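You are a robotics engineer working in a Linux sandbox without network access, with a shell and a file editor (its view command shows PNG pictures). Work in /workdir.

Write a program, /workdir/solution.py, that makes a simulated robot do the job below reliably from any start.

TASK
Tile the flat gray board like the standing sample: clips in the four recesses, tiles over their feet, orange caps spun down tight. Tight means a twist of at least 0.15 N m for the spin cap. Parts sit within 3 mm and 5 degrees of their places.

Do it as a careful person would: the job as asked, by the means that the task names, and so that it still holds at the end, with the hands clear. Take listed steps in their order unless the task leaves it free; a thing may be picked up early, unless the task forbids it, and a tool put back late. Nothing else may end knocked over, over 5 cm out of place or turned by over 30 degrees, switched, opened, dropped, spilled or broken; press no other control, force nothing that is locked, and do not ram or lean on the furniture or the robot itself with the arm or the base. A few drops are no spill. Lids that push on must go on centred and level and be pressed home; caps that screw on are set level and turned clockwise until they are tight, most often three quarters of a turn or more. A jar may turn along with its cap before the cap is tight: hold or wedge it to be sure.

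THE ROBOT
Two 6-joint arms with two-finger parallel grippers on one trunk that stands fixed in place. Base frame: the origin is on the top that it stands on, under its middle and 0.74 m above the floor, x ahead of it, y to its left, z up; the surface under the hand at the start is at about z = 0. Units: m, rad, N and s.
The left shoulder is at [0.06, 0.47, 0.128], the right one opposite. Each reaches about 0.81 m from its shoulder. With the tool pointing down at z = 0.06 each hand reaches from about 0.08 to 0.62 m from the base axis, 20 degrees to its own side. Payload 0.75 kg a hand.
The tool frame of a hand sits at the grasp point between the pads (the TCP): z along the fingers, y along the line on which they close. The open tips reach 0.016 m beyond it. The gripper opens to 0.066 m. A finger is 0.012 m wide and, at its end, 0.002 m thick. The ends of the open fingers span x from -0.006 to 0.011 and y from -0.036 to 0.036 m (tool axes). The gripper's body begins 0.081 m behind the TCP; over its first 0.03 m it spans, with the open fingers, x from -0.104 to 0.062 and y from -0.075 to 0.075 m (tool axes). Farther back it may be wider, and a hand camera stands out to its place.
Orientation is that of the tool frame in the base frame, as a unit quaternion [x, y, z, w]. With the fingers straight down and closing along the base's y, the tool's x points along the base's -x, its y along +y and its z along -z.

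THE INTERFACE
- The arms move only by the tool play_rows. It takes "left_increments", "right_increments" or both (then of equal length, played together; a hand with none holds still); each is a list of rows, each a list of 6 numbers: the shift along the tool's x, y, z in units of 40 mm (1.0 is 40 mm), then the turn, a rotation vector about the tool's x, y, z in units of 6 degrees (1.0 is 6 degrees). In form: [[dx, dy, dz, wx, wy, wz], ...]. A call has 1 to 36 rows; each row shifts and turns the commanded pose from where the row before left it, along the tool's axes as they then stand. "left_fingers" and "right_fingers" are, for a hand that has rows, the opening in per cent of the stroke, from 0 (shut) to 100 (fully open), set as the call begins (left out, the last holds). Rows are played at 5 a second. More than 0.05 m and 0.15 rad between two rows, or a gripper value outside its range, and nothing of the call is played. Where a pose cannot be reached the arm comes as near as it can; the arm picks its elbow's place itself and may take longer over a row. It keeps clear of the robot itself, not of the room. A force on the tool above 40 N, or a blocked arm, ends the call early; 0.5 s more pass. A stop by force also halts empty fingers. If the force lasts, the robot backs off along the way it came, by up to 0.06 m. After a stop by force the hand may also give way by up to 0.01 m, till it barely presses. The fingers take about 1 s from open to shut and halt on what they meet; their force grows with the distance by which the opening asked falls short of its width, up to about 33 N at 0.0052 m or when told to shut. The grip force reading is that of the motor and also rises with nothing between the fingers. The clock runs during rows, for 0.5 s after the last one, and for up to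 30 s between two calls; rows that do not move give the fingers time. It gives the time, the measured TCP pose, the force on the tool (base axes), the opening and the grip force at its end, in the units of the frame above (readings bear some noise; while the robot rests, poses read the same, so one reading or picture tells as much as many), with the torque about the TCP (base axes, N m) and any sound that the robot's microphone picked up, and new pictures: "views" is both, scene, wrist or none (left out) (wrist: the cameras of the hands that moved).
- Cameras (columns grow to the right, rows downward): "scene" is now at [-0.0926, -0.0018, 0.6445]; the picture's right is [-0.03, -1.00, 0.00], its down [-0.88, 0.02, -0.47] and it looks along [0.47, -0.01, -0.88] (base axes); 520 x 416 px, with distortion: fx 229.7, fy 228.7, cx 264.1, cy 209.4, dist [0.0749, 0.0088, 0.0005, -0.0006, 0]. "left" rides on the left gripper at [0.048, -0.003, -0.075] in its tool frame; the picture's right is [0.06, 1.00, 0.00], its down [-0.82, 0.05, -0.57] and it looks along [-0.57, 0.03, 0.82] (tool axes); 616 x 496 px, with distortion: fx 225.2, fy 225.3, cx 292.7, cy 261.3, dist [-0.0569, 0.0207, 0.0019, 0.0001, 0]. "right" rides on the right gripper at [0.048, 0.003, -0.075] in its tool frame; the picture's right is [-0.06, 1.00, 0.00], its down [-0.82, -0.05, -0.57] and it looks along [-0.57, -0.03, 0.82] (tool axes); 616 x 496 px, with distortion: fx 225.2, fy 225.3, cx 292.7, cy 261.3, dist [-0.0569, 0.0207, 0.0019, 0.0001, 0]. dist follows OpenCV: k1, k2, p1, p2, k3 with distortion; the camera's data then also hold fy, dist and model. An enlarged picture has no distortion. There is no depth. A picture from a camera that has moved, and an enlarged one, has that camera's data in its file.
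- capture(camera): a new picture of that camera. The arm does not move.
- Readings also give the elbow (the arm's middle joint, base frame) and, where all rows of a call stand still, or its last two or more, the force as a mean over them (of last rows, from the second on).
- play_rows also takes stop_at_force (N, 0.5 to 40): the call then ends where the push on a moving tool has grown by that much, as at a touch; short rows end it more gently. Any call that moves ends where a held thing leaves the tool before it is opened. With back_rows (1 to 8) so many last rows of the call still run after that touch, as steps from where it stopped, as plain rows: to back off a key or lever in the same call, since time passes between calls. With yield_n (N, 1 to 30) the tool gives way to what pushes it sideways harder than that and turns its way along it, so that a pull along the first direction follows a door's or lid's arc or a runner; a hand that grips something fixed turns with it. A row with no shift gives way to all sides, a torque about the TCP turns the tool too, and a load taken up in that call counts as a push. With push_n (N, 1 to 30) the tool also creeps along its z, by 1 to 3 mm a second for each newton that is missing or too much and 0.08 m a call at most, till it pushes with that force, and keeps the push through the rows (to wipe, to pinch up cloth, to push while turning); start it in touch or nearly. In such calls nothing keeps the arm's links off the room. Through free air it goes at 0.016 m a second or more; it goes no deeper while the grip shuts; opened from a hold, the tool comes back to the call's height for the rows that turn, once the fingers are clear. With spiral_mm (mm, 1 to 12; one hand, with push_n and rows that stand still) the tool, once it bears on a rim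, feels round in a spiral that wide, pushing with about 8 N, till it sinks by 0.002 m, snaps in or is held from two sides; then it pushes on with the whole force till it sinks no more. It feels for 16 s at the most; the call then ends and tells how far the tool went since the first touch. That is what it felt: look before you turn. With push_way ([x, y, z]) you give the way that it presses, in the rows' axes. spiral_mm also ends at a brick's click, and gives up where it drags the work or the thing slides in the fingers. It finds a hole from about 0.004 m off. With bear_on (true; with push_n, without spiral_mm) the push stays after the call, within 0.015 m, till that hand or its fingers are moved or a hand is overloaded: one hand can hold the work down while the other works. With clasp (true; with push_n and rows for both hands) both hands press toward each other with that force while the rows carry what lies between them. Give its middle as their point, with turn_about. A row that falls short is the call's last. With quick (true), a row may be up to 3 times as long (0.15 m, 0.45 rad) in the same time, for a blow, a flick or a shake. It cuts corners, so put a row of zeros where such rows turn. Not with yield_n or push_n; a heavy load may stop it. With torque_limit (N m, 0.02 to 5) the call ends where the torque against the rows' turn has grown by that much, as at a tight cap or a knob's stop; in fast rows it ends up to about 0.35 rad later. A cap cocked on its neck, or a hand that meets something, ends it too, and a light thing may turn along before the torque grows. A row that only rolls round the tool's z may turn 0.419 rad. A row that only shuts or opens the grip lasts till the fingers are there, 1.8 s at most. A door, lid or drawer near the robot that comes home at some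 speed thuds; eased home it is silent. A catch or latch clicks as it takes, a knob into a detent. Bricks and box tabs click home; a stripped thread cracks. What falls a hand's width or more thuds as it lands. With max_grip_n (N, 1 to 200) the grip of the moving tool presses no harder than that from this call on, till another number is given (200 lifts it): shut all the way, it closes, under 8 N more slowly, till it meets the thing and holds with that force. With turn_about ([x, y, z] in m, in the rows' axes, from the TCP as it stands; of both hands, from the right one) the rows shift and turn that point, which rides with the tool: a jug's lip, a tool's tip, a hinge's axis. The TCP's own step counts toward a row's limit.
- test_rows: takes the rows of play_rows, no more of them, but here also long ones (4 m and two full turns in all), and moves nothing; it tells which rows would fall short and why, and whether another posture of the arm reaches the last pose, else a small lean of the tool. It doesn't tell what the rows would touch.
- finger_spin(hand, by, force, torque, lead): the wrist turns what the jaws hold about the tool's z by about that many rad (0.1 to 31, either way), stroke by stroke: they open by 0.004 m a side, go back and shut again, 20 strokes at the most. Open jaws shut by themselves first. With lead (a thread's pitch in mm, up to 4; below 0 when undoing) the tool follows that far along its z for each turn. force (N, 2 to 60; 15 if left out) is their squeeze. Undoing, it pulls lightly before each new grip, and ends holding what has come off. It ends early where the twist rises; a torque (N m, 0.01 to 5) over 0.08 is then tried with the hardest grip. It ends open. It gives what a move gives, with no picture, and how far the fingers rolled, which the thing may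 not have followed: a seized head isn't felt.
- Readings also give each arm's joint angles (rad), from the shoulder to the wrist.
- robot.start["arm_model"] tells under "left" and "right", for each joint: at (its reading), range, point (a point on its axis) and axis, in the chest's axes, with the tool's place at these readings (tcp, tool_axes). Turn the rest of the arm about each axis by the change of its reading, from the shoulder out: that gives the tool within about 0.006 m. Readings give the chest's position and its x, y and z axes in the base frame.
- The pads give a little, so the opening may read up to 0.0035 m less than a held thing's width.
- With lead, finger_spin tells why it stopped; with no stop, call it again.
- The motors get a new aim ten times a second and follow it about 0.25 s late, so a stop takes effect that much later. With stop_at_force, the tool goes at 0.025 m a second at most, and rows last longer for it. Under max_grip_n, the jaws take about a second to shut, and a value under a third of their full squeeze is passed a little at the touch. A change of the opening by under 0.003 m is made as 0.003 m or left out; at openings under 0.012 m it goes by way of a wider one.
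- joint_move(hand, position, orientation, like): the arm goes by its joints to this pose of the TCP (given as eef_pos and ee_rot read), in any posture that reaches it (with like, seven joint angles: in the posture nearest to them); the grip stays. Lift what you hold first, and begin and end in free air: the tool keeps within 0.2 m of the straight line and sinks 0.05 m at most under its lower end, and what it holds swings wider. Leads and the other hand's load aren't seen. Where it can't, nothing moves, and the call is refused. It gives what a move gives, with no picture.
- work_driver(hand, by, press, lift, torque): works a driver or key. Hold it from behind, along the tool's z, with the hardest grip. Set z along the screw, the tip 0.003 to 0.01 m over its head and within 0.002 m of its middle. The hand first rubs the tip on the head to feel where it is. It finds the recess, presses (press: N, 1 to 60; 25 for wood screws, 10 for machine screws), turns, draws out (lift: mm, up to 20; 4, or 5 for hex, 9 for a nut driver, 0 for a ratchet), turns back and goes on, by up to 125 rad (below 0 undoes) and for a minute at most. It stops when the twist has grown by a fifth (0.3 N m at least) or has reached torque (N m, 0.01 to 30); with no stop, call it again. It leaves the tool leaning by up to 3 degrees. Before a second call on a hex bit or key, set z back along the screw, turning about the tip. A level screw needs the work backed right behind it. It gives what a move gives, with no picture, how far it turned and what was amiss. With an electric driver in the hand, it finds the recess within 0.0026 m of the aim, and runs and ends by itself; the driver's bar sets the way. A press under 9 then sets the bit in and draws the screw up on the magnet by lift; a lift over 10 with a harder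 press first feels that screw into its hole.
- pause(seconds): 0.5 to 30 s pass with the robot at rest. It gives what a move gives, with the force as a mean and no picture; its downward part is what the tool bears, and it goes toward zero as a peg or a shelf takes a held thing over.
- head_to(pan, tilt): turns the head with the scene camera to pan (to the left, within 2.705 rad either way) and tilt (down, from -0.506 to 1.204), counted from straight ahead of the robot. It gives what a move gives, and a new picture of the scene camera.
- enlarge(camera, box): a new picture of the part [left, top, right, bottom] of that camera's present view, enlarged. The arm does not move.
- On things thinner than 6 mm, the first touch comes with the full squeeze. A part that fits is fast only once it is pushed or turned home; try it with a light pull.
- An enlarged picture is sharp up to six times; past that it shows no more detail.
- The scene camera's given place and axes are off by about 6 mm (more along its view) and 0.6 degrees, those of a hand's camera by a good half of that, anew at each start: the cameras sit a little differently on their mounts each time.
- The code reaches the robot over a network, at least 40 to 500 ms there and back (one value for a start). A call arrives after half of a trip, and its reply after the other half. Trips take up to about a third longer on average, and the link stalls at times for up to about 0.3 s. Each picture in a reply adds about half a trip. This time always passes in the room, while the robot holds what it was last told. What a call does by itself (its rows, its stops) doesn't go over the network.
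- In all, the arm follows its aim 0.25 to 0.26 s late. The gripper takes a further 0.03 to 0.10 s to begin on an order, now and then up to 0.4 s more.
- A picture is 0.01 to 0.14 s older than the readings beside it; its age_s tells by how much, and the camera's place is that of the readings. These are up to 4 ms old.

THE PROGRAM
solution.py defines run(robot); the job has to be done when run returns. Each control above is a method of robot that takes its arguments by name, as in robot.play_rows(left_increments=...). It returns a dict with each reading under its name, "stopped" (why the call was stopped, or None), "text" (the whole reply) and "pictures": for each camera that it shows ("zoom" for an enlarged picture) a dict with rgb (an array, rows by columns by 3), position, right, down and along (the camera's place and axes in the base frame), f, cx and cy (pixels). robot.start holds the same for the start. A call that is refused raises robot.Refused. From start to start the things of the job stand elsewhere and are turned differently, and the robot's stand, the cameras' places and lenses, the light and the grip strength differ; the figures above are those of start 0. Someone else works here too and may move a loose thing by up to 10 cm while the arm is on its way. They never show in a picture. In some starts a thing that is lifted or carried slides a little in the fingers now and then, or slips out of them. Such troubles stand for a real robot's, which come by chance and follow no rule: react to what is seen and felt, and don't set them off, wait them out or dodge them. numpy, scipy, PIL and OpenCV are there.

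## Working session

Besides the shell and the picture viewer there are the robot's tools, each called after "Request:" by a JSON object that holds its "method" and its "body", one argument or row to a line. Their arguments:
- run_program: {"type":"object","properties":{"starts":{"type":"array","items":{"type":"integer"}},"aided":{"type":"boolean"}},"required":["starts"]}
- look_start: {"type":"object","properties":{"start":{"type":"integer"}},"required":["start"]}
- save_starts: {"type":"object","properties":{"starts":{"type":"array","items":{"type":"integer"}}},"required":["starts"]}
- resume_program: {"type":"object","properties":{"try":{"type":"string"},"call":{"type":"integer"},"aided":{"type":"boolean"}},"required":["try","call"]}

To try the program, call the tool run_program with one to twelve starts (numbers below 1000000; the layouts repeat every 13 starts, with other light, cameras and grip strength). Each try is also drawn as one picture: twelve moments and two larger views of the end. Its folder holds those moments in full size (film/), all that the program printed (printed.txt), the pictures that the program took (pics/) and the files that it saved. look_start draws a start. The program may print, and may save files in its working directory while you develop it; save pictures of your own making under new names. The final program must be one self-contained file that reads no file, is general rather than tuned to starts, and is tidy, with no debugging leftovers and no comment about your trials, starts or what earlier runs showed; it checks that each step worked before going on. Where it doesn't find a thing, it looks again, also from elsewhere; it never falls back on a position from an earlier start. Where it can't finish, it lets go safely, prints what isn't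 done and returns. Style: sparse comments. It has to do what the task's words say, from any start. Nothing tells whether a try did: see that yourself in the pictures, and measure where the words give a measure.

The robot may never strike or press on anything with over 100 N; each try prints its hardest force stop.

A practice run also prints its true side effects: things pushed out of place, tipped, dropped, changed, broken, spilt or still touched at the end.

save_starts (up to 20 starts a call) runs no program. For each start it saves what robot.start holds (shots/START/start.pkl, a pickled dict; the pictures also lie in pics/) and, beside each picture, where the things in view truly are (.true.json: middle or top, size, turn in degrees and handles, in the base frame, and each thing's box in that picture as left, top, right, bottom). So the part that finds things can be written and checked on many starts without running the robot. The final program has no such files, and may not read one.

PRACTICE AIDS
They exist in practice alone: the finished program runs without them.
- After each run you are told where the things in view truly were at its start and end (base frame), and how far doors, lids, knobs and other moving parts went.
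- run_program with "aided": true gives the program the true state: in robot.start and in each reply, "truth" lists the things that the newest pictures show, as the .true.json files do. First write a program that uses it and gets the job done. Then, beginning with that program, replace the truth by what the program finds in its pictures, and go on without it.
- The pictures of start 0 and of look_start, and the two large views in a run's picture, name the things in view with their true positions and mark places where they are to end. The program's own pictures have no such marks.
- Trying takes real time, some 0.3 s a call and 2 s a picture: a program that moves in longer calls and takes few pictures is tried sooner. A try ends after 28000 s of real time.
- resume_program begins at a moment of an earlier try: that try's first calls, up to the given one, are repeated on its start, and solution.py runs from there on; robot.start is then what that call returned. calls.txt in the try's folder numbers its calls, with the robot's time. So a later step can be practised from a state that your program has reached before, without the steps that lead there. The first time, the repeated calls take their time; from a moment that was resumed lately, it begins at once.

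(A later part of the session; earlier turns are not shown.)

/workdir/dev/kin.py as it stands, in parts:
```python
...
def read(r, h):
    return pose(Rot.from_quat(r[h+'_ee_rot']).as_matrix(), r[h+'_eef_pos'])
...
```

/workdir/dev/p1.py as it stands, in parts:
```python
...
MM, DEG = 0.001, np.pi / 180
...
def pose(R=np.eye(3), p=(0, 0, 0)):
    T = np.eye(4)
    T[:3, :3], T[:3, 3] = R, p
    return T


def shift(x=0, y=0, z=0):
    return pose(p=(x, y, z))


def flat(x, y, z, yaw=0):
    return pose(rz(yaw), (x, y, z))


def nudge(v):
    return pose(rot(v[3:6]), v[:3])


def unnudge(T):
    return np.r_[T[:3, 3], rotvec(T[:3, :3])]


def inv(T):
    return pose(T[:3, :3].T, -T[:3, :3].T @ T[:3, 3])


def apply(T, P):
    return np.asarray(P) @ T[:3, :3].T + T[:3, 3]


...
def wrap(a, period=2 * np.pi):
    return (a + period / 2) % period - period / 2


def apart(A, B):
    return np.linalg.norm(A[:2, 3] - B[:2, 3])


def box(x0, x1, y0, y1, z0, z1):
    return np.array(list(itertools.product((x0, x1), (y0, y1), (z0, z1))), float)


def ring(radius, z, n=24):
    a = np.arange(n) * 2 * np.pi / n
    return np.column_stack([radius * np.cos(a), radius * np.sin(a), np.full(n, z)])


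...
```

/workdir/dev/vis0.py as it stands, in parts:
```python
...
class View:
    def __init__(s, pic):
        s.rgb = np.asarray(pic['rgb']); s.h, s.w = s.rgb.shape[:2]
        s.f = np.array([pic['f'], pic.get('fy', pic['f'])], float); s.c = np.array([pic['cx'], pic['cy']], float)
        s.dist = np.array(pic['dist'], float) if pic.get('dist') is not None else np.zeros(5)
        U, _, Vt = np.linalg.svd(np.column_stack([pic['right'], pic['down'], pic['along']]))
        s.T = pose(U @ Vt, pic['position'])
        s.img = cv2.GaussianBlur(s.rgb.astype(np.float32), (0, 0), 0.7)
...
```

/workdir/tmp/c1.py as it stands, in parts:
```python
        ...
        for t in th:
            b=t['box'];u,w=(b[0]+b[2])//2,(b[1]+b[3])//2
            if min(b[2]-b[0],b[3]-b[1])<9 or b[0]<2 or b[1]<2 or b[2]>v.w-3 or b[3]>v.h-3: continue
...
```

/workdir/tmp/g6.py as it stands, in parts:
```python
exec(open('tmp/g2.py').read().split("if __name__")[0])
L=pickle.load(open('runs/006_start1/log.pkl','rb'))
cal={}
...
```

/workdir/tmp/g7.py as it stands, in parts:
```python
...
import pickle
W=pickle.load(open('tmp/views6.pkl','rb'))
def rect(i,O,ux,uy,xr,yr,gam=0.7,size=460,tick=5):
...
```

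View /workdir/tmp/m.png

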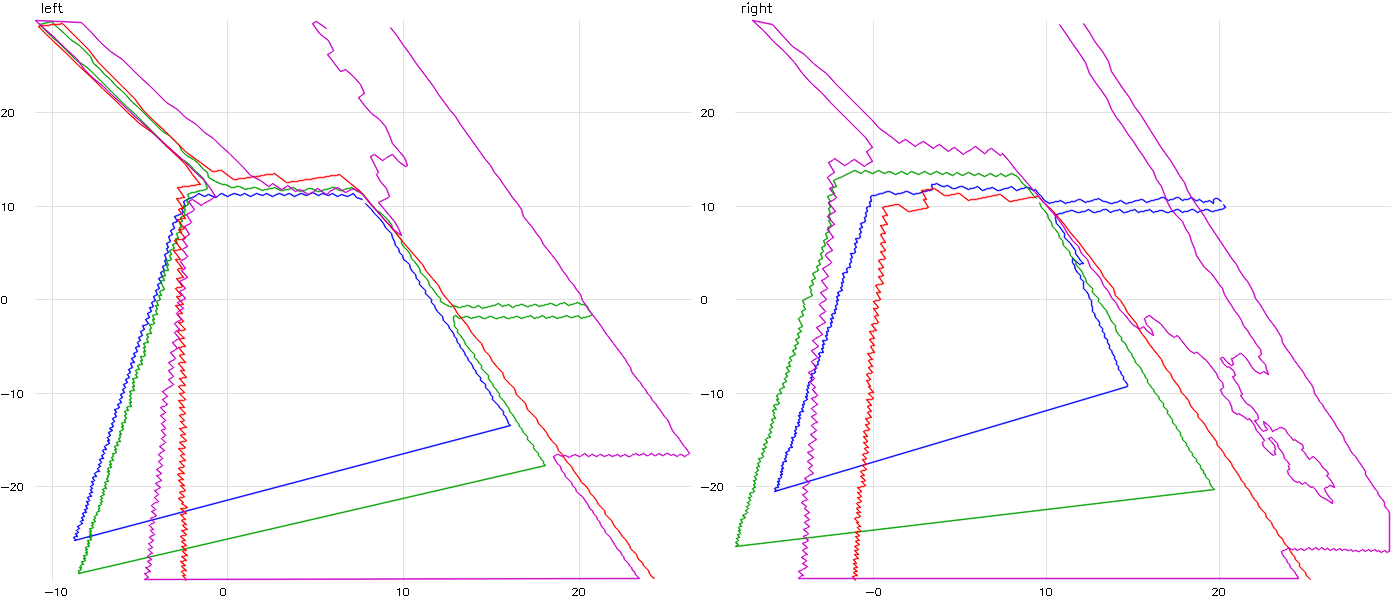

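```bash
cd /workdir; sed -i "s/            b=t\['box'\];/            b=t.get('box',[0,0,0,0]);/" tmp/c1.py; python3 tmp/c1.py; python3 - <<'EOF'
import json
for s in (0,13,26):
    print([(t['name'][:6],t['centre'][:2],t['yaw']) for t in json.load(open(f'/workdir/shots/{s}/pics/000_scene.true.json'))['things']][:5])
EOF
```

```text
red half tile      59 [ 0.7   1.35  2.81 10.06 33.31] [0.03 0.33 0.87 0.95 0.97] [0.47 0.53 0.66 0.92 1.  ]
yellow half tile   43 [42.65 44.75 47.06 58.77 60.18] [0.09 0.18 0.82 0.9  0.91] [0.77 0.82 0.95 1.   1.  ]
white long tile    83 [ 27.39  29.57  39.26  68.02 145.96] [0.   0.02 0.1  0.21 0.43] [0.48 0.76 0.94 1.   1.  ]
leveling clip      256 [ 32.72 213.86 217.45 222.83 224.59] [0.3  0.39 0.73 0.88 0.93] [0.26 0.32 0.52 0.71 0.77]
spin cap           256 [12.34 15.71 21.01 27.53 28.99] [0.68 0.73 0.89 0.96 0.97] [0.4  0.57 0.75 0.91 0.94]
green half tile    54 [ 69.47  81.76 133.98 143.45 143.85] [0.02 0.09 0.57 0.64 0.66] [0.34 0.36 0.5  0.91 0.99]
grey long tile     39 [ -4.3   11.12 199.75 245.65 258.  ] [0.01 0.01 0.07 0.15 0.17] [0.29 0.32 0.4  0.54 0.54]
board              33 [28.51 29.73 35.35 42.65 52.37] [0.1  0.11 0.24 0.31 0.33] [0.48 0.54 0.67 0.89 0.93]
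rail               33 [26.82 27.46 30.18 33.63 34.42] [0.43 0.47 0.55 0.59 0.61] [0.36 0.4  0.58 0.73 0.79]
table              99 [27.81 29.63 33.53 39.4  43.26] [0.14 0.3  0.42 0.53 0.56] [0.46 0.49 0.63 0.85 0.91]
[('red ha', [0.305, -0.379], 169.0), ('yellow', [0.165, -0.045], -63.0), ('white ', [0.081, 0.187], 62.0), ('white ', [0.49, 0.388], 90.0), ('leveli', [0.465, -0.206], -134.0)]
[('red ha', [0.305, -0.379], 169.0), ('yellow', [0.165, -0.045], -63.0), ('white ', [0.081, 0.187], 62.0), ('white ', [0.49, 0.388], 90.0), ('leveli', [0.465, -0.206], -134.0)]
[('red ha', [0.305, -0.379], 169.0), ('yellow', [0.165, -0.045], -63.0), ('white ', [0.081, 0.187], 62.0), ('white ', [0.49, 0.388], 90.0), ('leveli', [0.465, -0.206], -134.0)]
```

View /workdir/tmp/m.png

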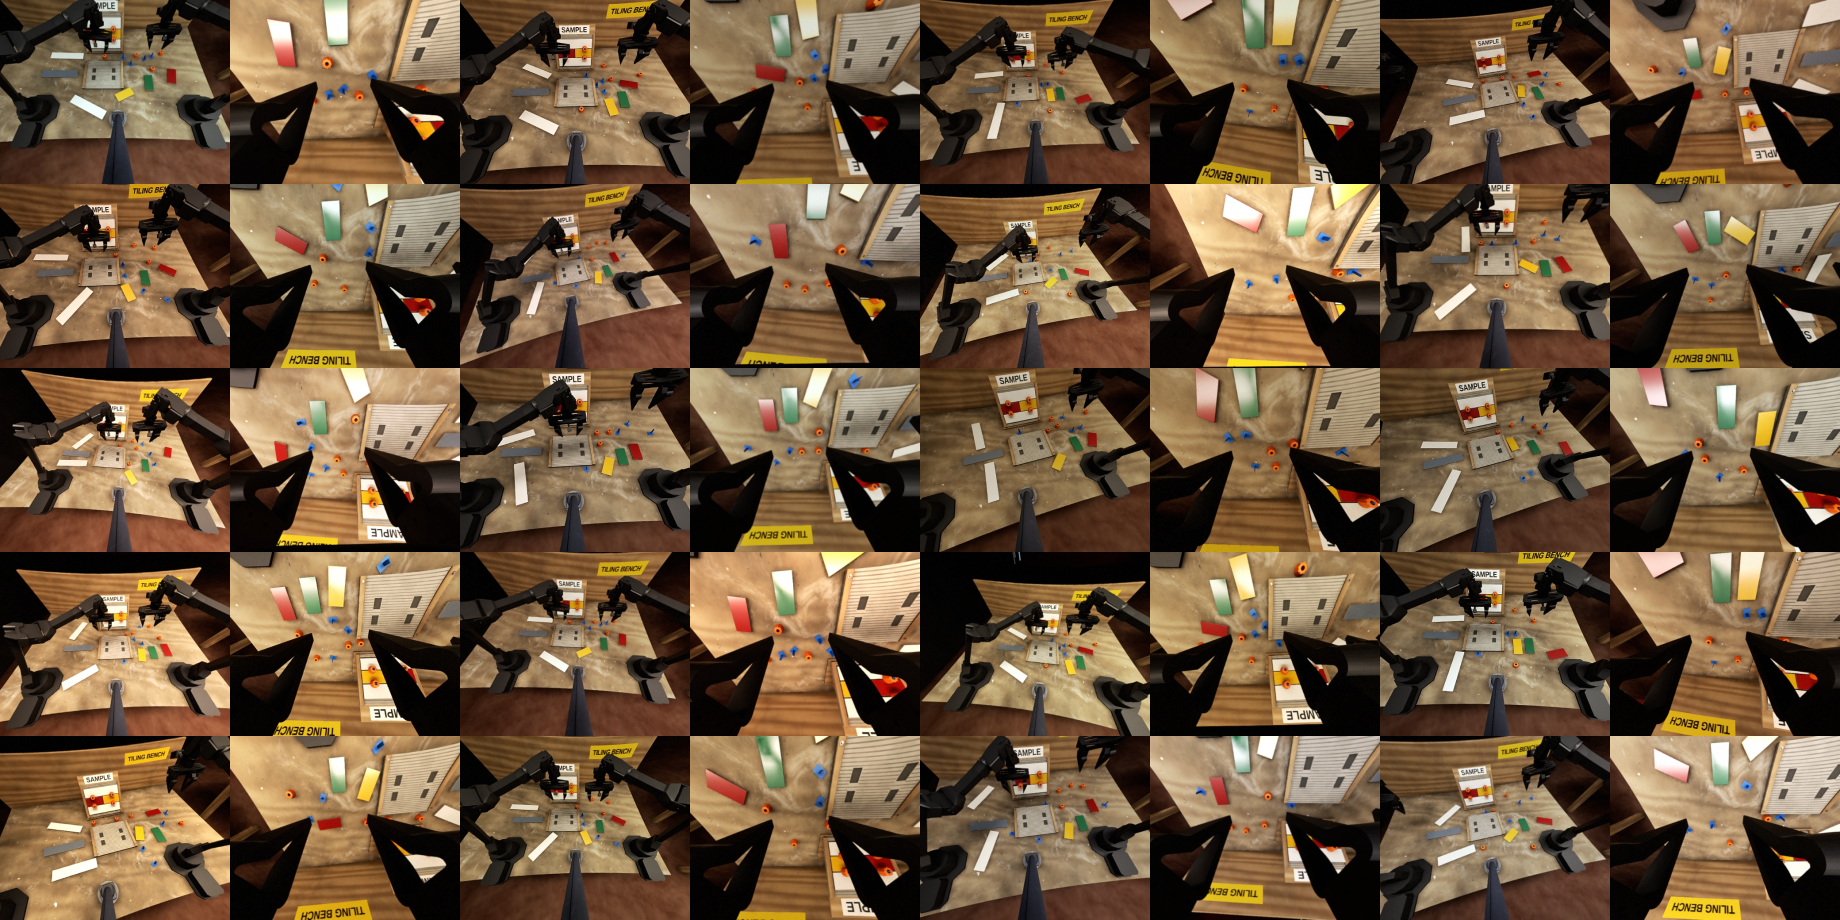

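```bash
cd /workdir; grep -n "fell\|short" -r runs/003_start0/calls.txt; python3 - <<'EOF'
import pickle
L=pickle.load(open('/workdir/runs/003_start0/log.pkl','rb'))
r=L[5][1];print([l for l in r['text'].split('\n') if not l.startswith(('left_','right_','chest','head'))]);print([k for k in r if not k.startswith(('left_','right_'))])
r=L[6][1];print([l for l in r['text'].split('\n') if not l.startswith(('left_','right_','chest','head'))])
EOF
cat > dev/p2.py <<'EOF'


# ---------------------------------------------------------------- the parts

BOARD_TOP, RAIL_TOP, RECESS_DEPTH = 16 * MM, 21 * MM, 3 * MM
JOINT_X, CLIP_Y, ROW_PITCH, HALF_Y = 31 * MM, 70 * MM, 62 * MM, 61 * MM
TILE_W, TILE_H, CLIP_H, CAP_H = 58 * MM, 10 * MM, 43 * MM, 26 * MM
TILE_LENGTH = {'white': 0.24, 'grey': 0.24, 'red': 0.118, 'yellow': 0.118, 'green': 0.118}
STOCK = {'clip': 4, 'cap': 4, 'white': 2, 'grey': 1, 'red': 1, 'yellow': 1, 'green': 1}
RECESSES = [(x * JOINT_X, y * CLIP_Y) for x in (1, -1) for y in (1, -1)]
BOARD_COLOUR = np.array([1.0, 0.9, 0.77])


def solids(kind):
    """Corner points of a part's convex pieces. A tile's length and a stem's width run along y."""
    if kind == 'clip':
        return [box(-18, 18, -12, 12, 0, 3) * MM, box(-1, 1, -5, 5, 3, 42.7) * MM]
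    if kind == 'cap':
        return [np.vstack([ring(18, 0), ring(18, 1.5), ring(13, 8)]) * MM,
                np.vstack([ring(13.5, 8), ring(13.5, 26)]) * MM]
    half = TILE_LENGTH[kind] / 2
    return [box(-TILE_W / 2, TILE_W / 2, -half, half, 0, TILE_H)]


def finger_solids(width):
    """What the fingers hide from their own camera, in the tool's frame."""
    def cut(side, z, back, front, inner, outer):
        return box(back, front, side * (500 * width + inner), side * (500 * width + outer), z, z)
    return [np.vstack([cut(s, 12.9, -1.2, 8.7, -0.3, 1.9), cut(s, -45, -23, 17, 4, 42)]) * MM for s in (1, -1)]


# ---------------------------------------------------------------- pictures

def ramp(v, low, high):
    return np.clip((v - low) / (high - low), 0, 1)


class View:
    """A picture, and the pose T of the camera that took it."""

    def __init__(self, picture, gains=1.0):
        self.rgb = cv2.GaussianBlur((picture['rgb'] * np.float32(gains)).astype(np.float32), (0, 0), 0.7)
        self.size = np.array(self.rgb.shape[1::-1])
        self.f = np.array([picture['f'], picture.get('fy') or picture['f']], float)
        self.centre = np.array([picture['cx'], picture['cy']], float)
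        self.dist = np.zeros(5) if picture.get('dist') is None else np.array(picture['dist'], float)
        u, _, vt = np.linalg.svd(np.column_stack([picture[k] for k in ('right', 'down', 'along')]))
        self.T = pose(u @ vt, picture['position'])
        self.hidden = np.zeros(self.rgb.shape[:2], np.uint8)
        self.scores = {}

    def project(self, P):
        C = apply(inv(self.T), P)
        x, y = (np.clip(C[..., i] / np.maximum(C[..., 2], 1e-3), -4, 4) for i in (0, 1))
        k1, k2, p1, p2, k3 = self.dist
        r = x * x + y * y
        g = 1 + r * (k1 + r * (k2 + r * k3))
        return np.stack([x * g + 2 * p1 * x * y + p2 * (r + 2 * x * x),
                         y * g + 2 * p2 * x * y + p1 * (r + 2 * y * y)], -1) * self.f + self.centre

    def draw(self, hulls, margin=0):
        mask = np.zeros_like(self.hidden)
        for P in hulls:
            if apply(inv(self.T), P)[:, 2].min() > 0.005:
                i, j = np.triu_indices(len(P), 1) if len(P) <= 16 else ([], [])
                uv = np.clip(self.project(np.vstack([P, (P[i] + P[j]) / 2])), -2e3, 2e3)
                cv2.fillConvexPoly(mask, cv2.convexHull(np.round(uv * 8).astype(np.int32)), 1, shift=3)
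        return cv2.dilate(mask, np.ones((2 * margin + 1,) * 2, np.uint8))

    def without(self, hulls, margin=3):
        """A copy in which whatever these solids cover counts as hidden."""
        other = object.__new__(View)
        other.__dict__.update(self.__dict__, hidden=self.hidden | self.draw(hulls, margin))
        return other

    def shows(self, uv, border=4):
        col, row = np.moveaxis(np.clip(uv + 0.5, 0, self.size - 1).astype(int), -1, 0)
        return (uv > border).all(-1) & (uv < self.size - 1 - border).all(-1) & (self.hidden[row, col] == 0)

    def colour_at(self, P):
        uv = self.project(P)
        col, row = uv[self.shows(uv)].round().astype(int).T
        return self.rgb[row, col]

    def score(self, kind):
        """How much each pixel looks like this kind of part, from 0 to 1."""
        if kind not in self.scores:
            hue, sat, val = cv2.split(cv2.cvtColor(self.rgb / 255, cv2.COLOR_RGB2HSV))

            def tint(middle, half, least):
                near = ramp(-abs(wrap(hue - middle, 360)), -half - 2, -half + 2)
                return near * ramp(sat, least - 0.06, least + 0.06) * ramp(val, 0.1, 0.2)
            if kind in ('white', 'grey'):
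                pale = self.rgb.min(2)
                bench, white = np.median(pale[val > 0.25]) if (val > 0.25).any() else 0, pale.max()
                level = (pale - bench) / max(white - bench, 1)
                self.scores[kind] = (ramp(level, 0.3, 0.6) * ramp(-sat, -0.3, -0.2) if kind == 'white' else
                                     ramp(self.rgb[..., 2] / (self.rgb[..., 0] + 1), 0.88, 0.98)
                                     * ramp(-sat, -0.4, -0.3) * ramp(val, 0.18, 0.26) * ramp(-level, -0.6, -0.4))
            else:
                self.scores[kind] = tint(*{'clip': (220, 28, 0.32), 'cap': (20, 11, 0.66), 'red': (-3, 13, 0.5),
                                           'yellow': (52, 13, 0.55), 'green': (135, 35, 0.3)}[kind])
        return self.scores[kind]

    def lookup(self, image, P):
        """The image's values at a grid of points, and where they are in sight."""
        uv = self.project(P).astype(np.float32)
        return cv2.remap(image.astype(np.float32), uv, None, cv2.INTER_LINEAR), self.shows(uv, 2)


# ---------------------------------------------------------------- fitting shapes to edges

def segment(a, b, outward, count, margin=0.1):
    """Marks along an edge: rows of point, direction and outward side."""
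    a, b = np.array(a, float), np.array(b, float)
    along = (b - a) / np.linalg.norm(b - a)
    P = a + np.linspace(margin, 1 - margin, count)[:, None] * (b - a)
    return np.hstack([P, np.tile(np.r_[along, outward], (count, 1))])


def rectangle(x, y, z, half_x, half_y, count_x, count_y):
    return [segment((x + s * half_x, y - half_y, z), (x + s * half_x, y + half_y, z), (s, 0, 0), count_y, 0.05)
            for s in (1, -1)] + [
            segment((x - half_x, y + s * half_y, z), (x + half_x, y + s * half_y, z), (0, s, 0), count_x, 0.1)
            for s in (1, -1)]


def circle(radius, z, count):
    out = ring(1, 0, count)
    return np.hstack([ring(radius, z, count), np.cross([0, 0, 1], out), out])


def silhouette(view, T, corners, spacing):
    hull = corners[cv2.convexHull(view.project(apply(T, corners)).astype(np.float32), returnPoints=False)[:, 0]]
    eye, marks = apply(inv(T), view.T[:3, 3]), []
    for a, b in zip(hull, np.roll(hull, -1, 0)):
        out = np.cross(b - a, a - eye)
        out *= np.sign(out @ (a - corners.mean(0))) / np.linalg.norm(out)
        marks.append(segment(a, b, out, max(2, int(np.linalg.norm(b - a) / spacing)), 0.15))
    return np.vstack(marks)


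RIMS = np.vstack([m for x, y in RECESSES for m in rectangle(x, y, BOARD_TOP, 19 * MM, 13 * MM, 14, 10)])
STRIPES = np.vstack([
    segment((9 * k + 1.25 * s, a, 16), (9 * k + 1.25 * s, b, 16), (1000 * s, 0, 0), (b - a) // 12)
    for k in range(-12, 13) for s in (1, -1)
    for a, b in ([(-120, -85), (-53, 53), (85, 120)] if 0 < abs(k) < 6 else [(-120, 120)])]) * np.repeat([MM, 1, MM], 3)


def rim_marks(view, T):
    return [(view, RIMS, view.rgb[..., 0])]


def board_marks(view, T):
    P = apply(T, STRIPES[:, :3])
    wide = np.linalg.norm(view.project(P + T[:3, 0] * 2.5 * MM) - view.project(P), axis=1) > 1.8
    return rim_marks(view, T) + [(view, STRIPES[wide], view.rgb[..., 0])]


def finger_marks(width):
    marks = []
    for s in (1, -1):
        def at(x, out, z):
            return np.array([x, s * (500 * width - 0.28 + out), z]) * MM
        marks += [segment(at(-1.2, 0, 12.9), at(8.7, 0, 12.9), (0, -s, 0), 8),
                  segment(at(-1.2, 0, 12.9), at(-10.3, 2.58, -12.1), (0, -s, 0), 14, 0.06),
                  segment(at(8.7, 2.16, 12.9), at(10.5, 12.58, -3.1), (1, 0, 0), 12)]
    return lambda view, T: [(view, np.vstack(marks), view.rgb.mean(2))]


def clip_marks(view, T, seated=False):
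    foot, stem = solids('clip')
    image = view.rgb[..., 0] - view.rgb[..., 2]
    rim = np.vstack(rectangle(0, 0, 3 * MM, 18 * MM, 12 * MM, 14, 10)) if seated else silhouette(view, T, foot, 2 * MM)
    return [(view.without([apply(T, stem)]), rim, image),
            (view.without([apply(T, foot)]), silhouette(view, T, stem, 2 * MM), image)]


def seated_marks(view, T):
    return clip_marks(view, T, True)


def stem_marks(view, T):
    marks = silhouette(view, T, box(-1, 1, -5.3, 5.3, 13, 42.7) * MM, 0.7 * MM)
    return [(view, marks[marks[:, 2] > 16 * MM], view.rgb[..., 0] - view.rgb[..., 2])]


def cap_marks(view, T):
    eye = apply(inv(T), view.T[:3, 3])
    flange = circle(18 * MM, 0, 48)
    flange[:, 2] = 1.5 * MM * (flange[:, 6:9] @ eye < 18 * MM)
    body = apply(T, np.vstack([ring(14, 8), ring(14, 26)]) * MM)
    return [(view, circle(6 * MM, CAP_H, 32), view.rgb[..., 0]), (view.without([body]), flange, view.rgb)]


def marks_of(kind):
    if kind in TILE_LENGTH:
        half = TILE_LENGTH[kind] / 2
        rim = np.vstack(rectangle(0, 0, TILE_H, TILE_W / 2 - 0.2 * MM, half - 0.2 * MM, 20, int(half / 1.5 / MM)))
        return lambda view, T: [(view, rim, view.rgb)]
    return {'clip': clip_marks, 'cap': cap_marks}[kind]


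def find_edges(view, image, T, marks, reach):
    """Looks across each mark for an edge; a one-channel image must brighten outward."""
    P = apply(T, marks[:, :3])
    uv = view.project(P)
    keep = view.shows(uv)
    marks, P, uv = marks[keep], P[keep], uv[keep]
    if not len(P):
        return None
    along = view.project(P + marks[:, 3:6] @ T[:3, :3].T * 1e-4) - uv
    along /= np.linalg.norm(along, axis=1, keepdims=True) + 1e-12
    normal = along[:, ::-1] * [-1, 1]
    outward = view.project(P + marks[:, 6:9] @ T[:3, :3].T * 1e-4) - uv
    normal *= np.sign((normal * outward).sum(1, keepdims=True))
    span = np.clip(reach * view.f[0] / np.maximum(apply(inv(view.T), P)[:, 2], 0.02), 2, 40)[:, None]
    steps = np.arange(-np.ceil(span.max()) - 2, np.ceil(span.max()) + 2.1, 0.5)
    line = uv[:, None] + normal[:, None] * steps[:, None]
    profile = sum(cv2.remap(np.ascontiguousarray(image), (line + along[:, None] * k).astype(np.float32), None,
                            cv2.INTER_LINEAR, borderMode=cv2.BORDER_REPLICATE) for k in (-1, 0, 1)) / 3
    slope, steps = profile[:, 2:] - profile[:, :-2], steps[1:-1]
    if slope.ndim == 3:
        slope = np.sqrt((slope ** 2).mean(2))
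    slope = slope * view.shows(line[:, 1:-1], 1)
    best = (slope * (abs(steps) <= span) * np.exp(-0.5 * (steps / span) ** 2)).argmax(1)
    peak = slope[np.arange(len(P)), best]
    weight = np.maximum(slope - 0.5 * peak[:, None], 0) * (abs(steps - steps[best][:, None]) <= 2)
    offset = (weight * steps).sum(1) / (weight.sum(1) + 1e-9)
    return view, marks, uv + normal * offset[:, None], normal, peak, span[:, 0]


def doubt(move, turn, pivot=(0, 0, 0)):
    """Information matrix of a pose that is unsure by so many mm and degrees about a pivot."""
    A = np.eye(6)
    A[:3, 3:] = np.cross(np.eye(3), pivot)
    sigma = np.r_[np.broadcast_to(move, 3) * MM, np.broadcast_to(turn, 3) * DEG]
    return np.linalg.inv(A @ np.diag(sigma ** 2) @ A.T)


class Fit:
    """Moves a shape from `start` till its marks lie on edges; reaches are in mm."""

    def __init__(self, views, marks, start, prior, reaches, least=2.5):
        self.T, self.info, self.share, self.count = start, np.zeros((6, 6)), 0.0, 0
        for reach in reaches:
            found = [find_edges(v, image, self.T, m, reach * MM)
                     for view in views for v, m, image in marks(view, self.T)]
            found = [f for f in found if f]
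            if not found:
                self.share, self.count = 0.0, 0
                return
            peak, span = (np.concatenate([f[k] for f in found]) for k in (4, 5))
            for _ in range(4):
                miss, J = (np.concatenate(a) for a in zip(*(self.residuals(*f[:4]) for f in found)))
                weight = (peak > least) / (1 + (miss / np.maximum(0.6, span / 4)) ** 2)
                self.info = J.T @ (J * weight[:, None])
                pull = J.T @ (weight * miss) + prior @ unnudge(inv(start) @ self.T)
                self.T = self.T @ nudge(-np.linalg.solve(self.info + prior, pull))
            self.marks = np.vstack([f[1] for f in found])
            self.good = (peak > least) & (abs(miss) < np.maximum(1.0, span / 2.5))
            self.share, self.count = self.good.mean(), int(self.good.sum())
        self.sigma = np.sqrt(np.diag(np.linalg.inv(self.info + prior)))

    def residuals(self, view, marks, target, normal):
        P, C = marks[:, :3], inv(view.T) @ self.T
        Q = apply(C, P)
        g = normal * view.f / Q[:, 2:]
        g = np.column_stack([g, -(g * Q[:, :2]).sum(1) / Q[:, 2]]) @ C[:3, :3]
        return ((view.project(apply(self.T, P)) - target) * normal).sum(1), np.hstack([g, np.cross(P, g)])


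# ---------------------------------------------------------------- searching the bench

class Plan:
    """A grid over the bench on which pictures are compared with outlines."""

    def __init__(self, x0, x1, y0, y1, cell=2 * MM):
        self.cell = cell
        self.X, self.Y = np.meshgrid(np.arange(x0, x1, cell), np.arange(y0, y1, cell), indexing='ij')

    def spread(self, views, image_of, z):
        P = np.stack([self.X, self.Y, np.full_like(self.X, z)], -1)
        layers = [view.lookup(image_of(view), P) for view in views]
        count = sum(seen.astype(np.float32) for _, seen in layers)
        return sum(value * seen for value, seen in layers) / np.maximum(count, 1), np.minimum(count, 1)

    def stencil(self, inside, radius, yaw):
        k = np.arange(-int(radius / self.cell), int(radius / self.cell) + 1) * self.cell
        x, y = np.meshgrid(k, k, indexing='ij')
        mask = inside(x * np.cos(yaw) + y * np.sin(yaw), y * np.cos(yaw) - x * np.sin(yaw)).astype(np.float32)
        return mask / mask.sum()

    def match(self, value, seen, inner, outer, radius, yaws):
        """For each cell the best contrast between two regions round it, and the turn that gives it."""
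        best, turn = np.full(value.shape, -np.inf), np.zeros(value.shape)
        for yaw in yaws:
            means = []
            for region in (inner, outer):
                k = self.stencil(region, radius, yaw)
                total, share = (cv2.filter2D(a.astype(np.float32), -1, k, borderType=cv2.BORDER_CONSTANT)
                                for a in (value * seen, seen))
                means.append(total / np.maximum(share, 0.7))
            contrast = means[0] - means[1]
            turn[contrast > best] = yaw
            best = np.maximum(best, contrast)
        return best, turn

    def peaks(self, score, turn, least, spacing, most):
        score, out = score.copy(), []
        while len(out) < most and score.max() > least:
            i = np.unravel_index(score.argmax(), score.shape)
            out.append(flat(self.X[i], self.Y[i], 0, turn[i]))
            score[np.hypot(self.X - self.X[i], self.Y - self.Y[i]) < spacing] = -np.inf
        return out


def find_board(view, plan, turn_range, prior):
    def recess(grow):
        return lambda x, y: (abs(abs(x) - JOINT_X) < 19 * MM + grow) & (abs(abs(y) - CLIP_Y) < 13 * MM + grow)
    value, seen = plan.spread([view], lambda v: np.log(v.rgb.min(2) + 20), BOARD_TOP)
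    value = np.minimum(np.where(seen > 0, cv2.medianBlur(value, 3) - np.log(20), 0), 9)
    score, turn = plan.match(-value, seen, recess(0), lambda x, y: recess(8 * MM)(x, y) & ~recess(2 * MM)(x, y),
                             0.11, np.arange(-turn_range, turn_range + 1, 3) * DEG)
    fits = [Fit([view], rim_marks, T, prior, (8, 6, 4, 3, 2)) for T in plan.peaks(score, turn, 0.1, 0.02, 5)]
    return max(fits, key=lambda f: f.count * f.share, default=None)


def overlap(view, kind, T):
    """The share of a part's visible outline that has its colour, and the share that is in sight."""
    whole = view.draw([apply(T, s[s[:, 2] > 0] if kind in TILE_LENGTH else s) for s in solids(kind)]) > 0
    part = whole & (view.hidden == 0)
    in_frame = np.mean([((uv > 0) & (uv < view.size)).all(1).mean() for uv in
                        (view.project(apply(T, s)) for s in solids(kind))])
    return (view.score(kind)[part].mean(), in_frame * part.sum() / whole.sum()) if part.any() else (0.0, 0.0)


def resting(move, turn):
    return doubt((move, move, 0.01), (0.01, 0.01, turn))


def find_parts(views, kind, plan, z=0.0):
    """Poses of the upright parts of one kind that stand at height z."""
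    def spread(height):
        return plan.spread(views, lambda v: v.score(kind), z + height)

    def disc(low, high):
        return lambda x, y: (np.hypot(x, y) >= low * MM) & (np.hypot(x, y) < high * MM)
    if kind in TILE_LENGTH:
        def tile(grow):
            return lambda x, y: (abs(x) < TILE_W / 2 + grow) & (abs(y) < TILE_LENGTH[kind] / 2 + grow)
        score, turn = plan.match(*spread(TILE_H), tile(-MM), lambda x, y: tile(9 * MM)(x, y) & ~tile(2 * MM)(x, y),
                                 TILE_LENGTH[kind] / 2 + 0.016, np.arange(0, 180, 4) * DEG)
        starts = [[T] for T in plan.peaks(score, turn, 0.4, 0.055, 4)]
    else:
        layers = ((2, 0, 12), (35, 0, 3)) if kind == 'clip' else ((2, 0, 17), (26, 7, 13))
        score = sum(share * plan.match(*spread(height * MM), disc(low, high), disc(25, 30), 0.03, [0])[0]
                    for share, (height, low, high) in zip((0.7, 0.3), layers))
        turns = np.arange(0, 180, 30) * DEG if kind == 'clip' else [0]
        starts = [[T @ flat(0, 0, 0, a) for a in turns] for T in plan.peaks(score, score * 0, 0.25, 0.024, 10)]
    out = []
    for group in starts:
        near = [v for v in views if v.shows(v.project(apply(shift(z=z) @ group[0], np.vstack(solids(kind))))).any()]
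        fits = [Fit(near, marks_of(kind), shift(z=z) @ T, resting(10, 30), (6, 4, 2.5, 1.5, 1.5), 4) for T in group]
        best = max(fits, key=lambda f: f.share)
        colour, sight = max((overlap(v, kind, best.T) for v in near), key=lambda o: o[1], default=(0, 0))
        out.append((best.share * colour, best, colour, sight))
    parts = []
    for _, fit, colour, sight in sorted(out, key=lambda o: -o[0]):
        if fit.share > 0.5 and colour > 0.55 and sight > 0.35 and all(apart(fit.T, T) > 0.02 for T in parts):
            parts.append(fit.T)
    return parts
EOF
cat > tmp/t1.py <<'EOF'
exec(open('dev/p1.py').read()+open('dev/p2.py').read())
import pickle,json,time
np.set_printoptions(precision=1,suppress=True,linewidth=170)
for s in range(0,33,2):
    t0=time.time()
    d=pickle.load(open(f'shots/{s}/start.pkl','rb'));th=json.load(open(f'shots/{s}/pics/000_scene.true.json'))['things']
    g=[t for t in th if 'grey' in t['name']][0]['centre'];B=np.array([g[0]-.005,g[1]-.31,0])
    v=View(d['pictures']['scene'])
    f=find_board(v,Plan(.05,.6,-.45,.45),30,doubt(15,(1,1,10)))
    col=np.median(v.colour_at(apply(f.T,np.c_[np.random.uniform(-.1,.1,(300,2))*[1,.45],np.full(300,.016)])),0)
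    gains=BOARD_COLOUR/col*col.mean()/BOARD_COLOUR.mean()
    v=View(d['pictures']['scene'],gains);v.T=shift(*B)@inv(f.T)@v.T
    out=[]
    for k in STOCK:
        P=find_parts([v],k,Plan(-.1,.78,-.75,.7,3*MM));tr=[t for t in th if k in t['name']]
        e=[min(np.hypot(*(T[:2,3]-t['centre'][:2])) for t in tr)*1000 if tr else 999 for T in P]
        out.append('%s %d/%d %s'%(k,len(P),len(tr),np.round(e).astype(int)))
    print(s,(f.T[:3,3]-B)*1000,'%.2f'%f.share,' '.join(out),'%.0fs'%(time.time()-t0))
EOF
python3 tmp/t1.py
```

```text
['t: 10.3', 'right hand out of reach, approached as far as the arm can: row 15 (row 15: the arm is stretched; short by 0.012 m and 0.0 rad)', "right joints allow a turn about the tool's z of: [1.92, -4.014]"]
['stopped', 'text', 't', 'right hand out of reach, approached as far as the arm can', "right joints allow a turn about the tool's z of", 'chest position', 'chest axes', 'head pan, tilt', 'truth', 'pictures']
['t: 11.2', 'right hand out of reach, approached as far as the arm can: row 1 (row 1: the arm is stretched; short by 0.002 m and 0.087 rad)', "right joints allow a turn about the tool's z of: [1.92, -4.014]"]
0 [ 1.   9.2 -6.3] 1.00 clip 1/4 [3] cap 7/4 [  2   1   2 295   5  22 227] white 4/2 [  1   2 311  68] grey 0/1 [] red 1/1 [4] yellow 3/1 [  1 581 577] green 1/1 [2] 8s
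2 [-3.7  1.1  2.1] 1.00 clip 3/4 [4 3 3] cap 6/4 [  2   1 238   1   0 182] white 4/2 [ 1  1 54 59] grey 3/1 [ 0 48 65] red 1/1 [5] yellow 1/1 [0] green 1/1 [3] 8s
4 [ 0.1 -1.6 -0.9] 1.00 clip 4/4 [3 2 2 7] cap 4/4 [2 6 1 5] white 4/2 [ 1  3 59 54] grey 2/1 [ 1 68] red 1/1 [1] yellow 1/1 [2] green 1/1 [3] 8s
6 [-2.7  4.5  1.5] 1.00 clip 0/4 [] cap 6/4 [  2   1   1 234   2 202] white 4/2 [ 1  0 60 53] grey 3/1 [ 1 49 44] red 1/1 [1] yellow 2/1 [  1 553] green 1/1 [4] 8s
8 [ 0.3  4.9 -2.9] 1.00 clip 2/4 [3 4] cap 4/4 [3 2 2 1] white 4/2 [ 2  0 49 54] grey 3/1 [ 0 48 68] red 1/1 [0] yellow 1/1 [1] green 1/1 [5] 8s
10 [ 9.9 -3.5  3.5] 1.00 clip 2/4 [6 2] cap 6/4 [  2   2   4   1 272 207] white 4/2 [ 0  1 72 56] grey 3/1 [ 1 51 61] red 2/1 [  2 723] yellow 1/1 [2] green 1/1 [4] 9s
12 [ 3.8 -8.2 -0.7] 1.00 clip 0/4 [] cap 6/4 [  1   1   2   1 306 217] white 4/2 [ 1  2 49 53] grey 2/1 [ 1 50] red 1/1 [4] yellow 1/1 [1] green 1/1 [5] 9s
14 [-3.  -3.4 -4.8] 1.00 clip 3/4 [3 3 5] cap 6/4 [  3   0   5   3 246 191] white 4/2 [ 2  2 58 57] grey 2/1 [ 4 49] red 2/1 [  2 540] yellow 2/1 [  1 567] green 1/1 [2] 9s
16 [  2.2 -12.5  -8.4] 1.00 clip 2/4 [2 3] cap 7/4 [  1   1   1   4 297 288  23] white 4/2 [ 1  3 62 50] grey 2/1 [ 2 51] red 3/1 [  1 549 478] yellow 1/1 [1] green 1/1 [3] 9s
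18 [ 7.   0.2 -9.5] 1.00 clip 1/4 [4] cap 5/4 [  4   3   6   7 229] white 4/2 [  2 317  64  61] grey 2/1 [ 2 49] red 1/1 [2] yellow 1/1 [0] green 1/1 [3] 8s
20 [ 3.3 -0.5 -9.4] 1.00 clip 0/4 [] cap 6/4 [  1   1   1   1 271 304] white 4/2 [ 1  0 61 53] grey 3/1 [ 1 49 55] red 1/1 [2] yellow 1/1 [1] green 1/1 [5] 8s
22 [-0.6  8.6  6.8] 1.00 clip 3/4 [1 2 2] cap 4/4 [  1   1   1 336] white 4/2 [ 1  2 52 56] grey 3/1 [ 1 49 59] red 1/1 [2] yellow 1/1 [2] green 1/1 [3] 8s
24 [ 1.4  6.3 12.4] 1.00 clip 3/4 [1 1 2] cap 6/4 [  1   1   1   0 300 208] white 4/2 [ 1  1 63 54] grey 3/1 [ 1 51 55] red 3/1 [  3 838 769] yellow 1/1 [1] green 1/1 [3] 8s
26 [  4.8  -2.2 -12.3] 1.00 clip 1/4 [2] cap 4/4 [  2   3 291  22] white 4/2 [ 1  2 48 64] grey 1/1 [1] red 2/1 [  4 690] yellow 2/1 [  1 577] green 1/1 [3] 8s
28 [-3.  -1.5 -6.5] 1.00 clip 3/4 [1 2 3] cap 4/4 [  1   1   1 241] white 4/2 [ 0  1 49 60] grey 3/1 [ 1 47 63] red 1/1 [3] yellow 1/1 [2] green 1/1 [3] 8s
30 [4.7 3.7 8. ] 1.00 clip 3/4 [3 6 4] cap 6/4 [  1   2   1   1 296 218] white 4/2 [ 1  6 57 57] grey 2/1 [ 3 47] red 1/1 [4] yellow 1/1 [1] green 1/1 [6] 8s
32 [ 0.8 -7.5 -2. ] 1.00 clip 0/4 [] cap 5/4 [  1   1 237 365   4] white 4/2 [ 2  1 59 51] grey 1/1 [2] red 2/1 [  2 783] yellow 2/1 [  1 572] green 1/1 [3] 8s
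```

```bash
cd /workdir; cat > tmp/g10.py <<'EOF'
exec(open('dev/p1.py').read()+open('dev/p2.py').read())
import pickle
L=pickle.load(open('runs/006_start1/log.pkl','rb'));W=pickle.load(open('tmp/views6.pkl','rb'))
def rect(v,O,ux,uy,xr,yr,gam=0.6,size=600,tick=20,lab=2):
    res=(xr[1]-xr[0])/size
    X,Y=np.meshgrid(np.arange(size)*res+xr[0],yr[1]-np.arange(size)*res)
    P=np.array(O)+(X[...,None]*np.array(ux)+Y[...,None]*np.array(uy))/1000
    im=v.lookup(v.rgb,P)[0]
    im=(255*(im.clip(0,255)/255.)**gam).astype(np.uint8)[...,::-1].copy();o=im.copy()
    for t in range(-1000,1000,tick):
        x=int((t-xr[0])/res);y=int((yr[1]-t)/res)
        cv2.line(o,(x,0),(x,size),(0,255,0));cv2.line(o,(0,y),(size,y),(0,255,0))
        if t%(lab*tick)==0: cv2.putText(im,str(t),(x-8,12),0,.4,(255,0,255));cv2.putText(im,str(t),(0,y+4),0,.4,(255,0,255))
    return cv2.addWeighted(im,.8,o,.2,0)
v=View(L[6][3]['pictures']['scene']);f=find_board(v,Plan(.05,.6,-.45,.45),30,doubt(15,(1,1,10)));C=shift(.32)@inv(f.T);v.T=C@v.T
ims=[rect(v,[0,0,0.01],[0,-1,0],[1,0,0],(-100,900),(-200,800),tick=50)]
z=View(L[46][3]['pictures']['zoom']);z.T=C@z.T
a=30*DEG;ims.append(rect(z,[.528,0,.025],[0,-1,0],[np.sin(a),0,np.cos(a)],(-160,160),(-20,300),gam=1))
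p,T=W[41][:2];w=View(p);w.T=T
ims.append(rect(w,[0,0,0],[1,0,0],[0,0,1],(-150,250),(-50,350)))
p,T=W[11][:2];w=View(p);w.T=T
p,T=W[37][:2];w=View(p);w.T=T
ims[-1]=rect(w,[0,0,0],[1,0,0],[0,0,1],(-150,250),(-50,350))
cv2.imwrite('tmp/m.png',np.hstack(ims))
EOF
python3 tmp/g10.py
```

```text
(no output)
```

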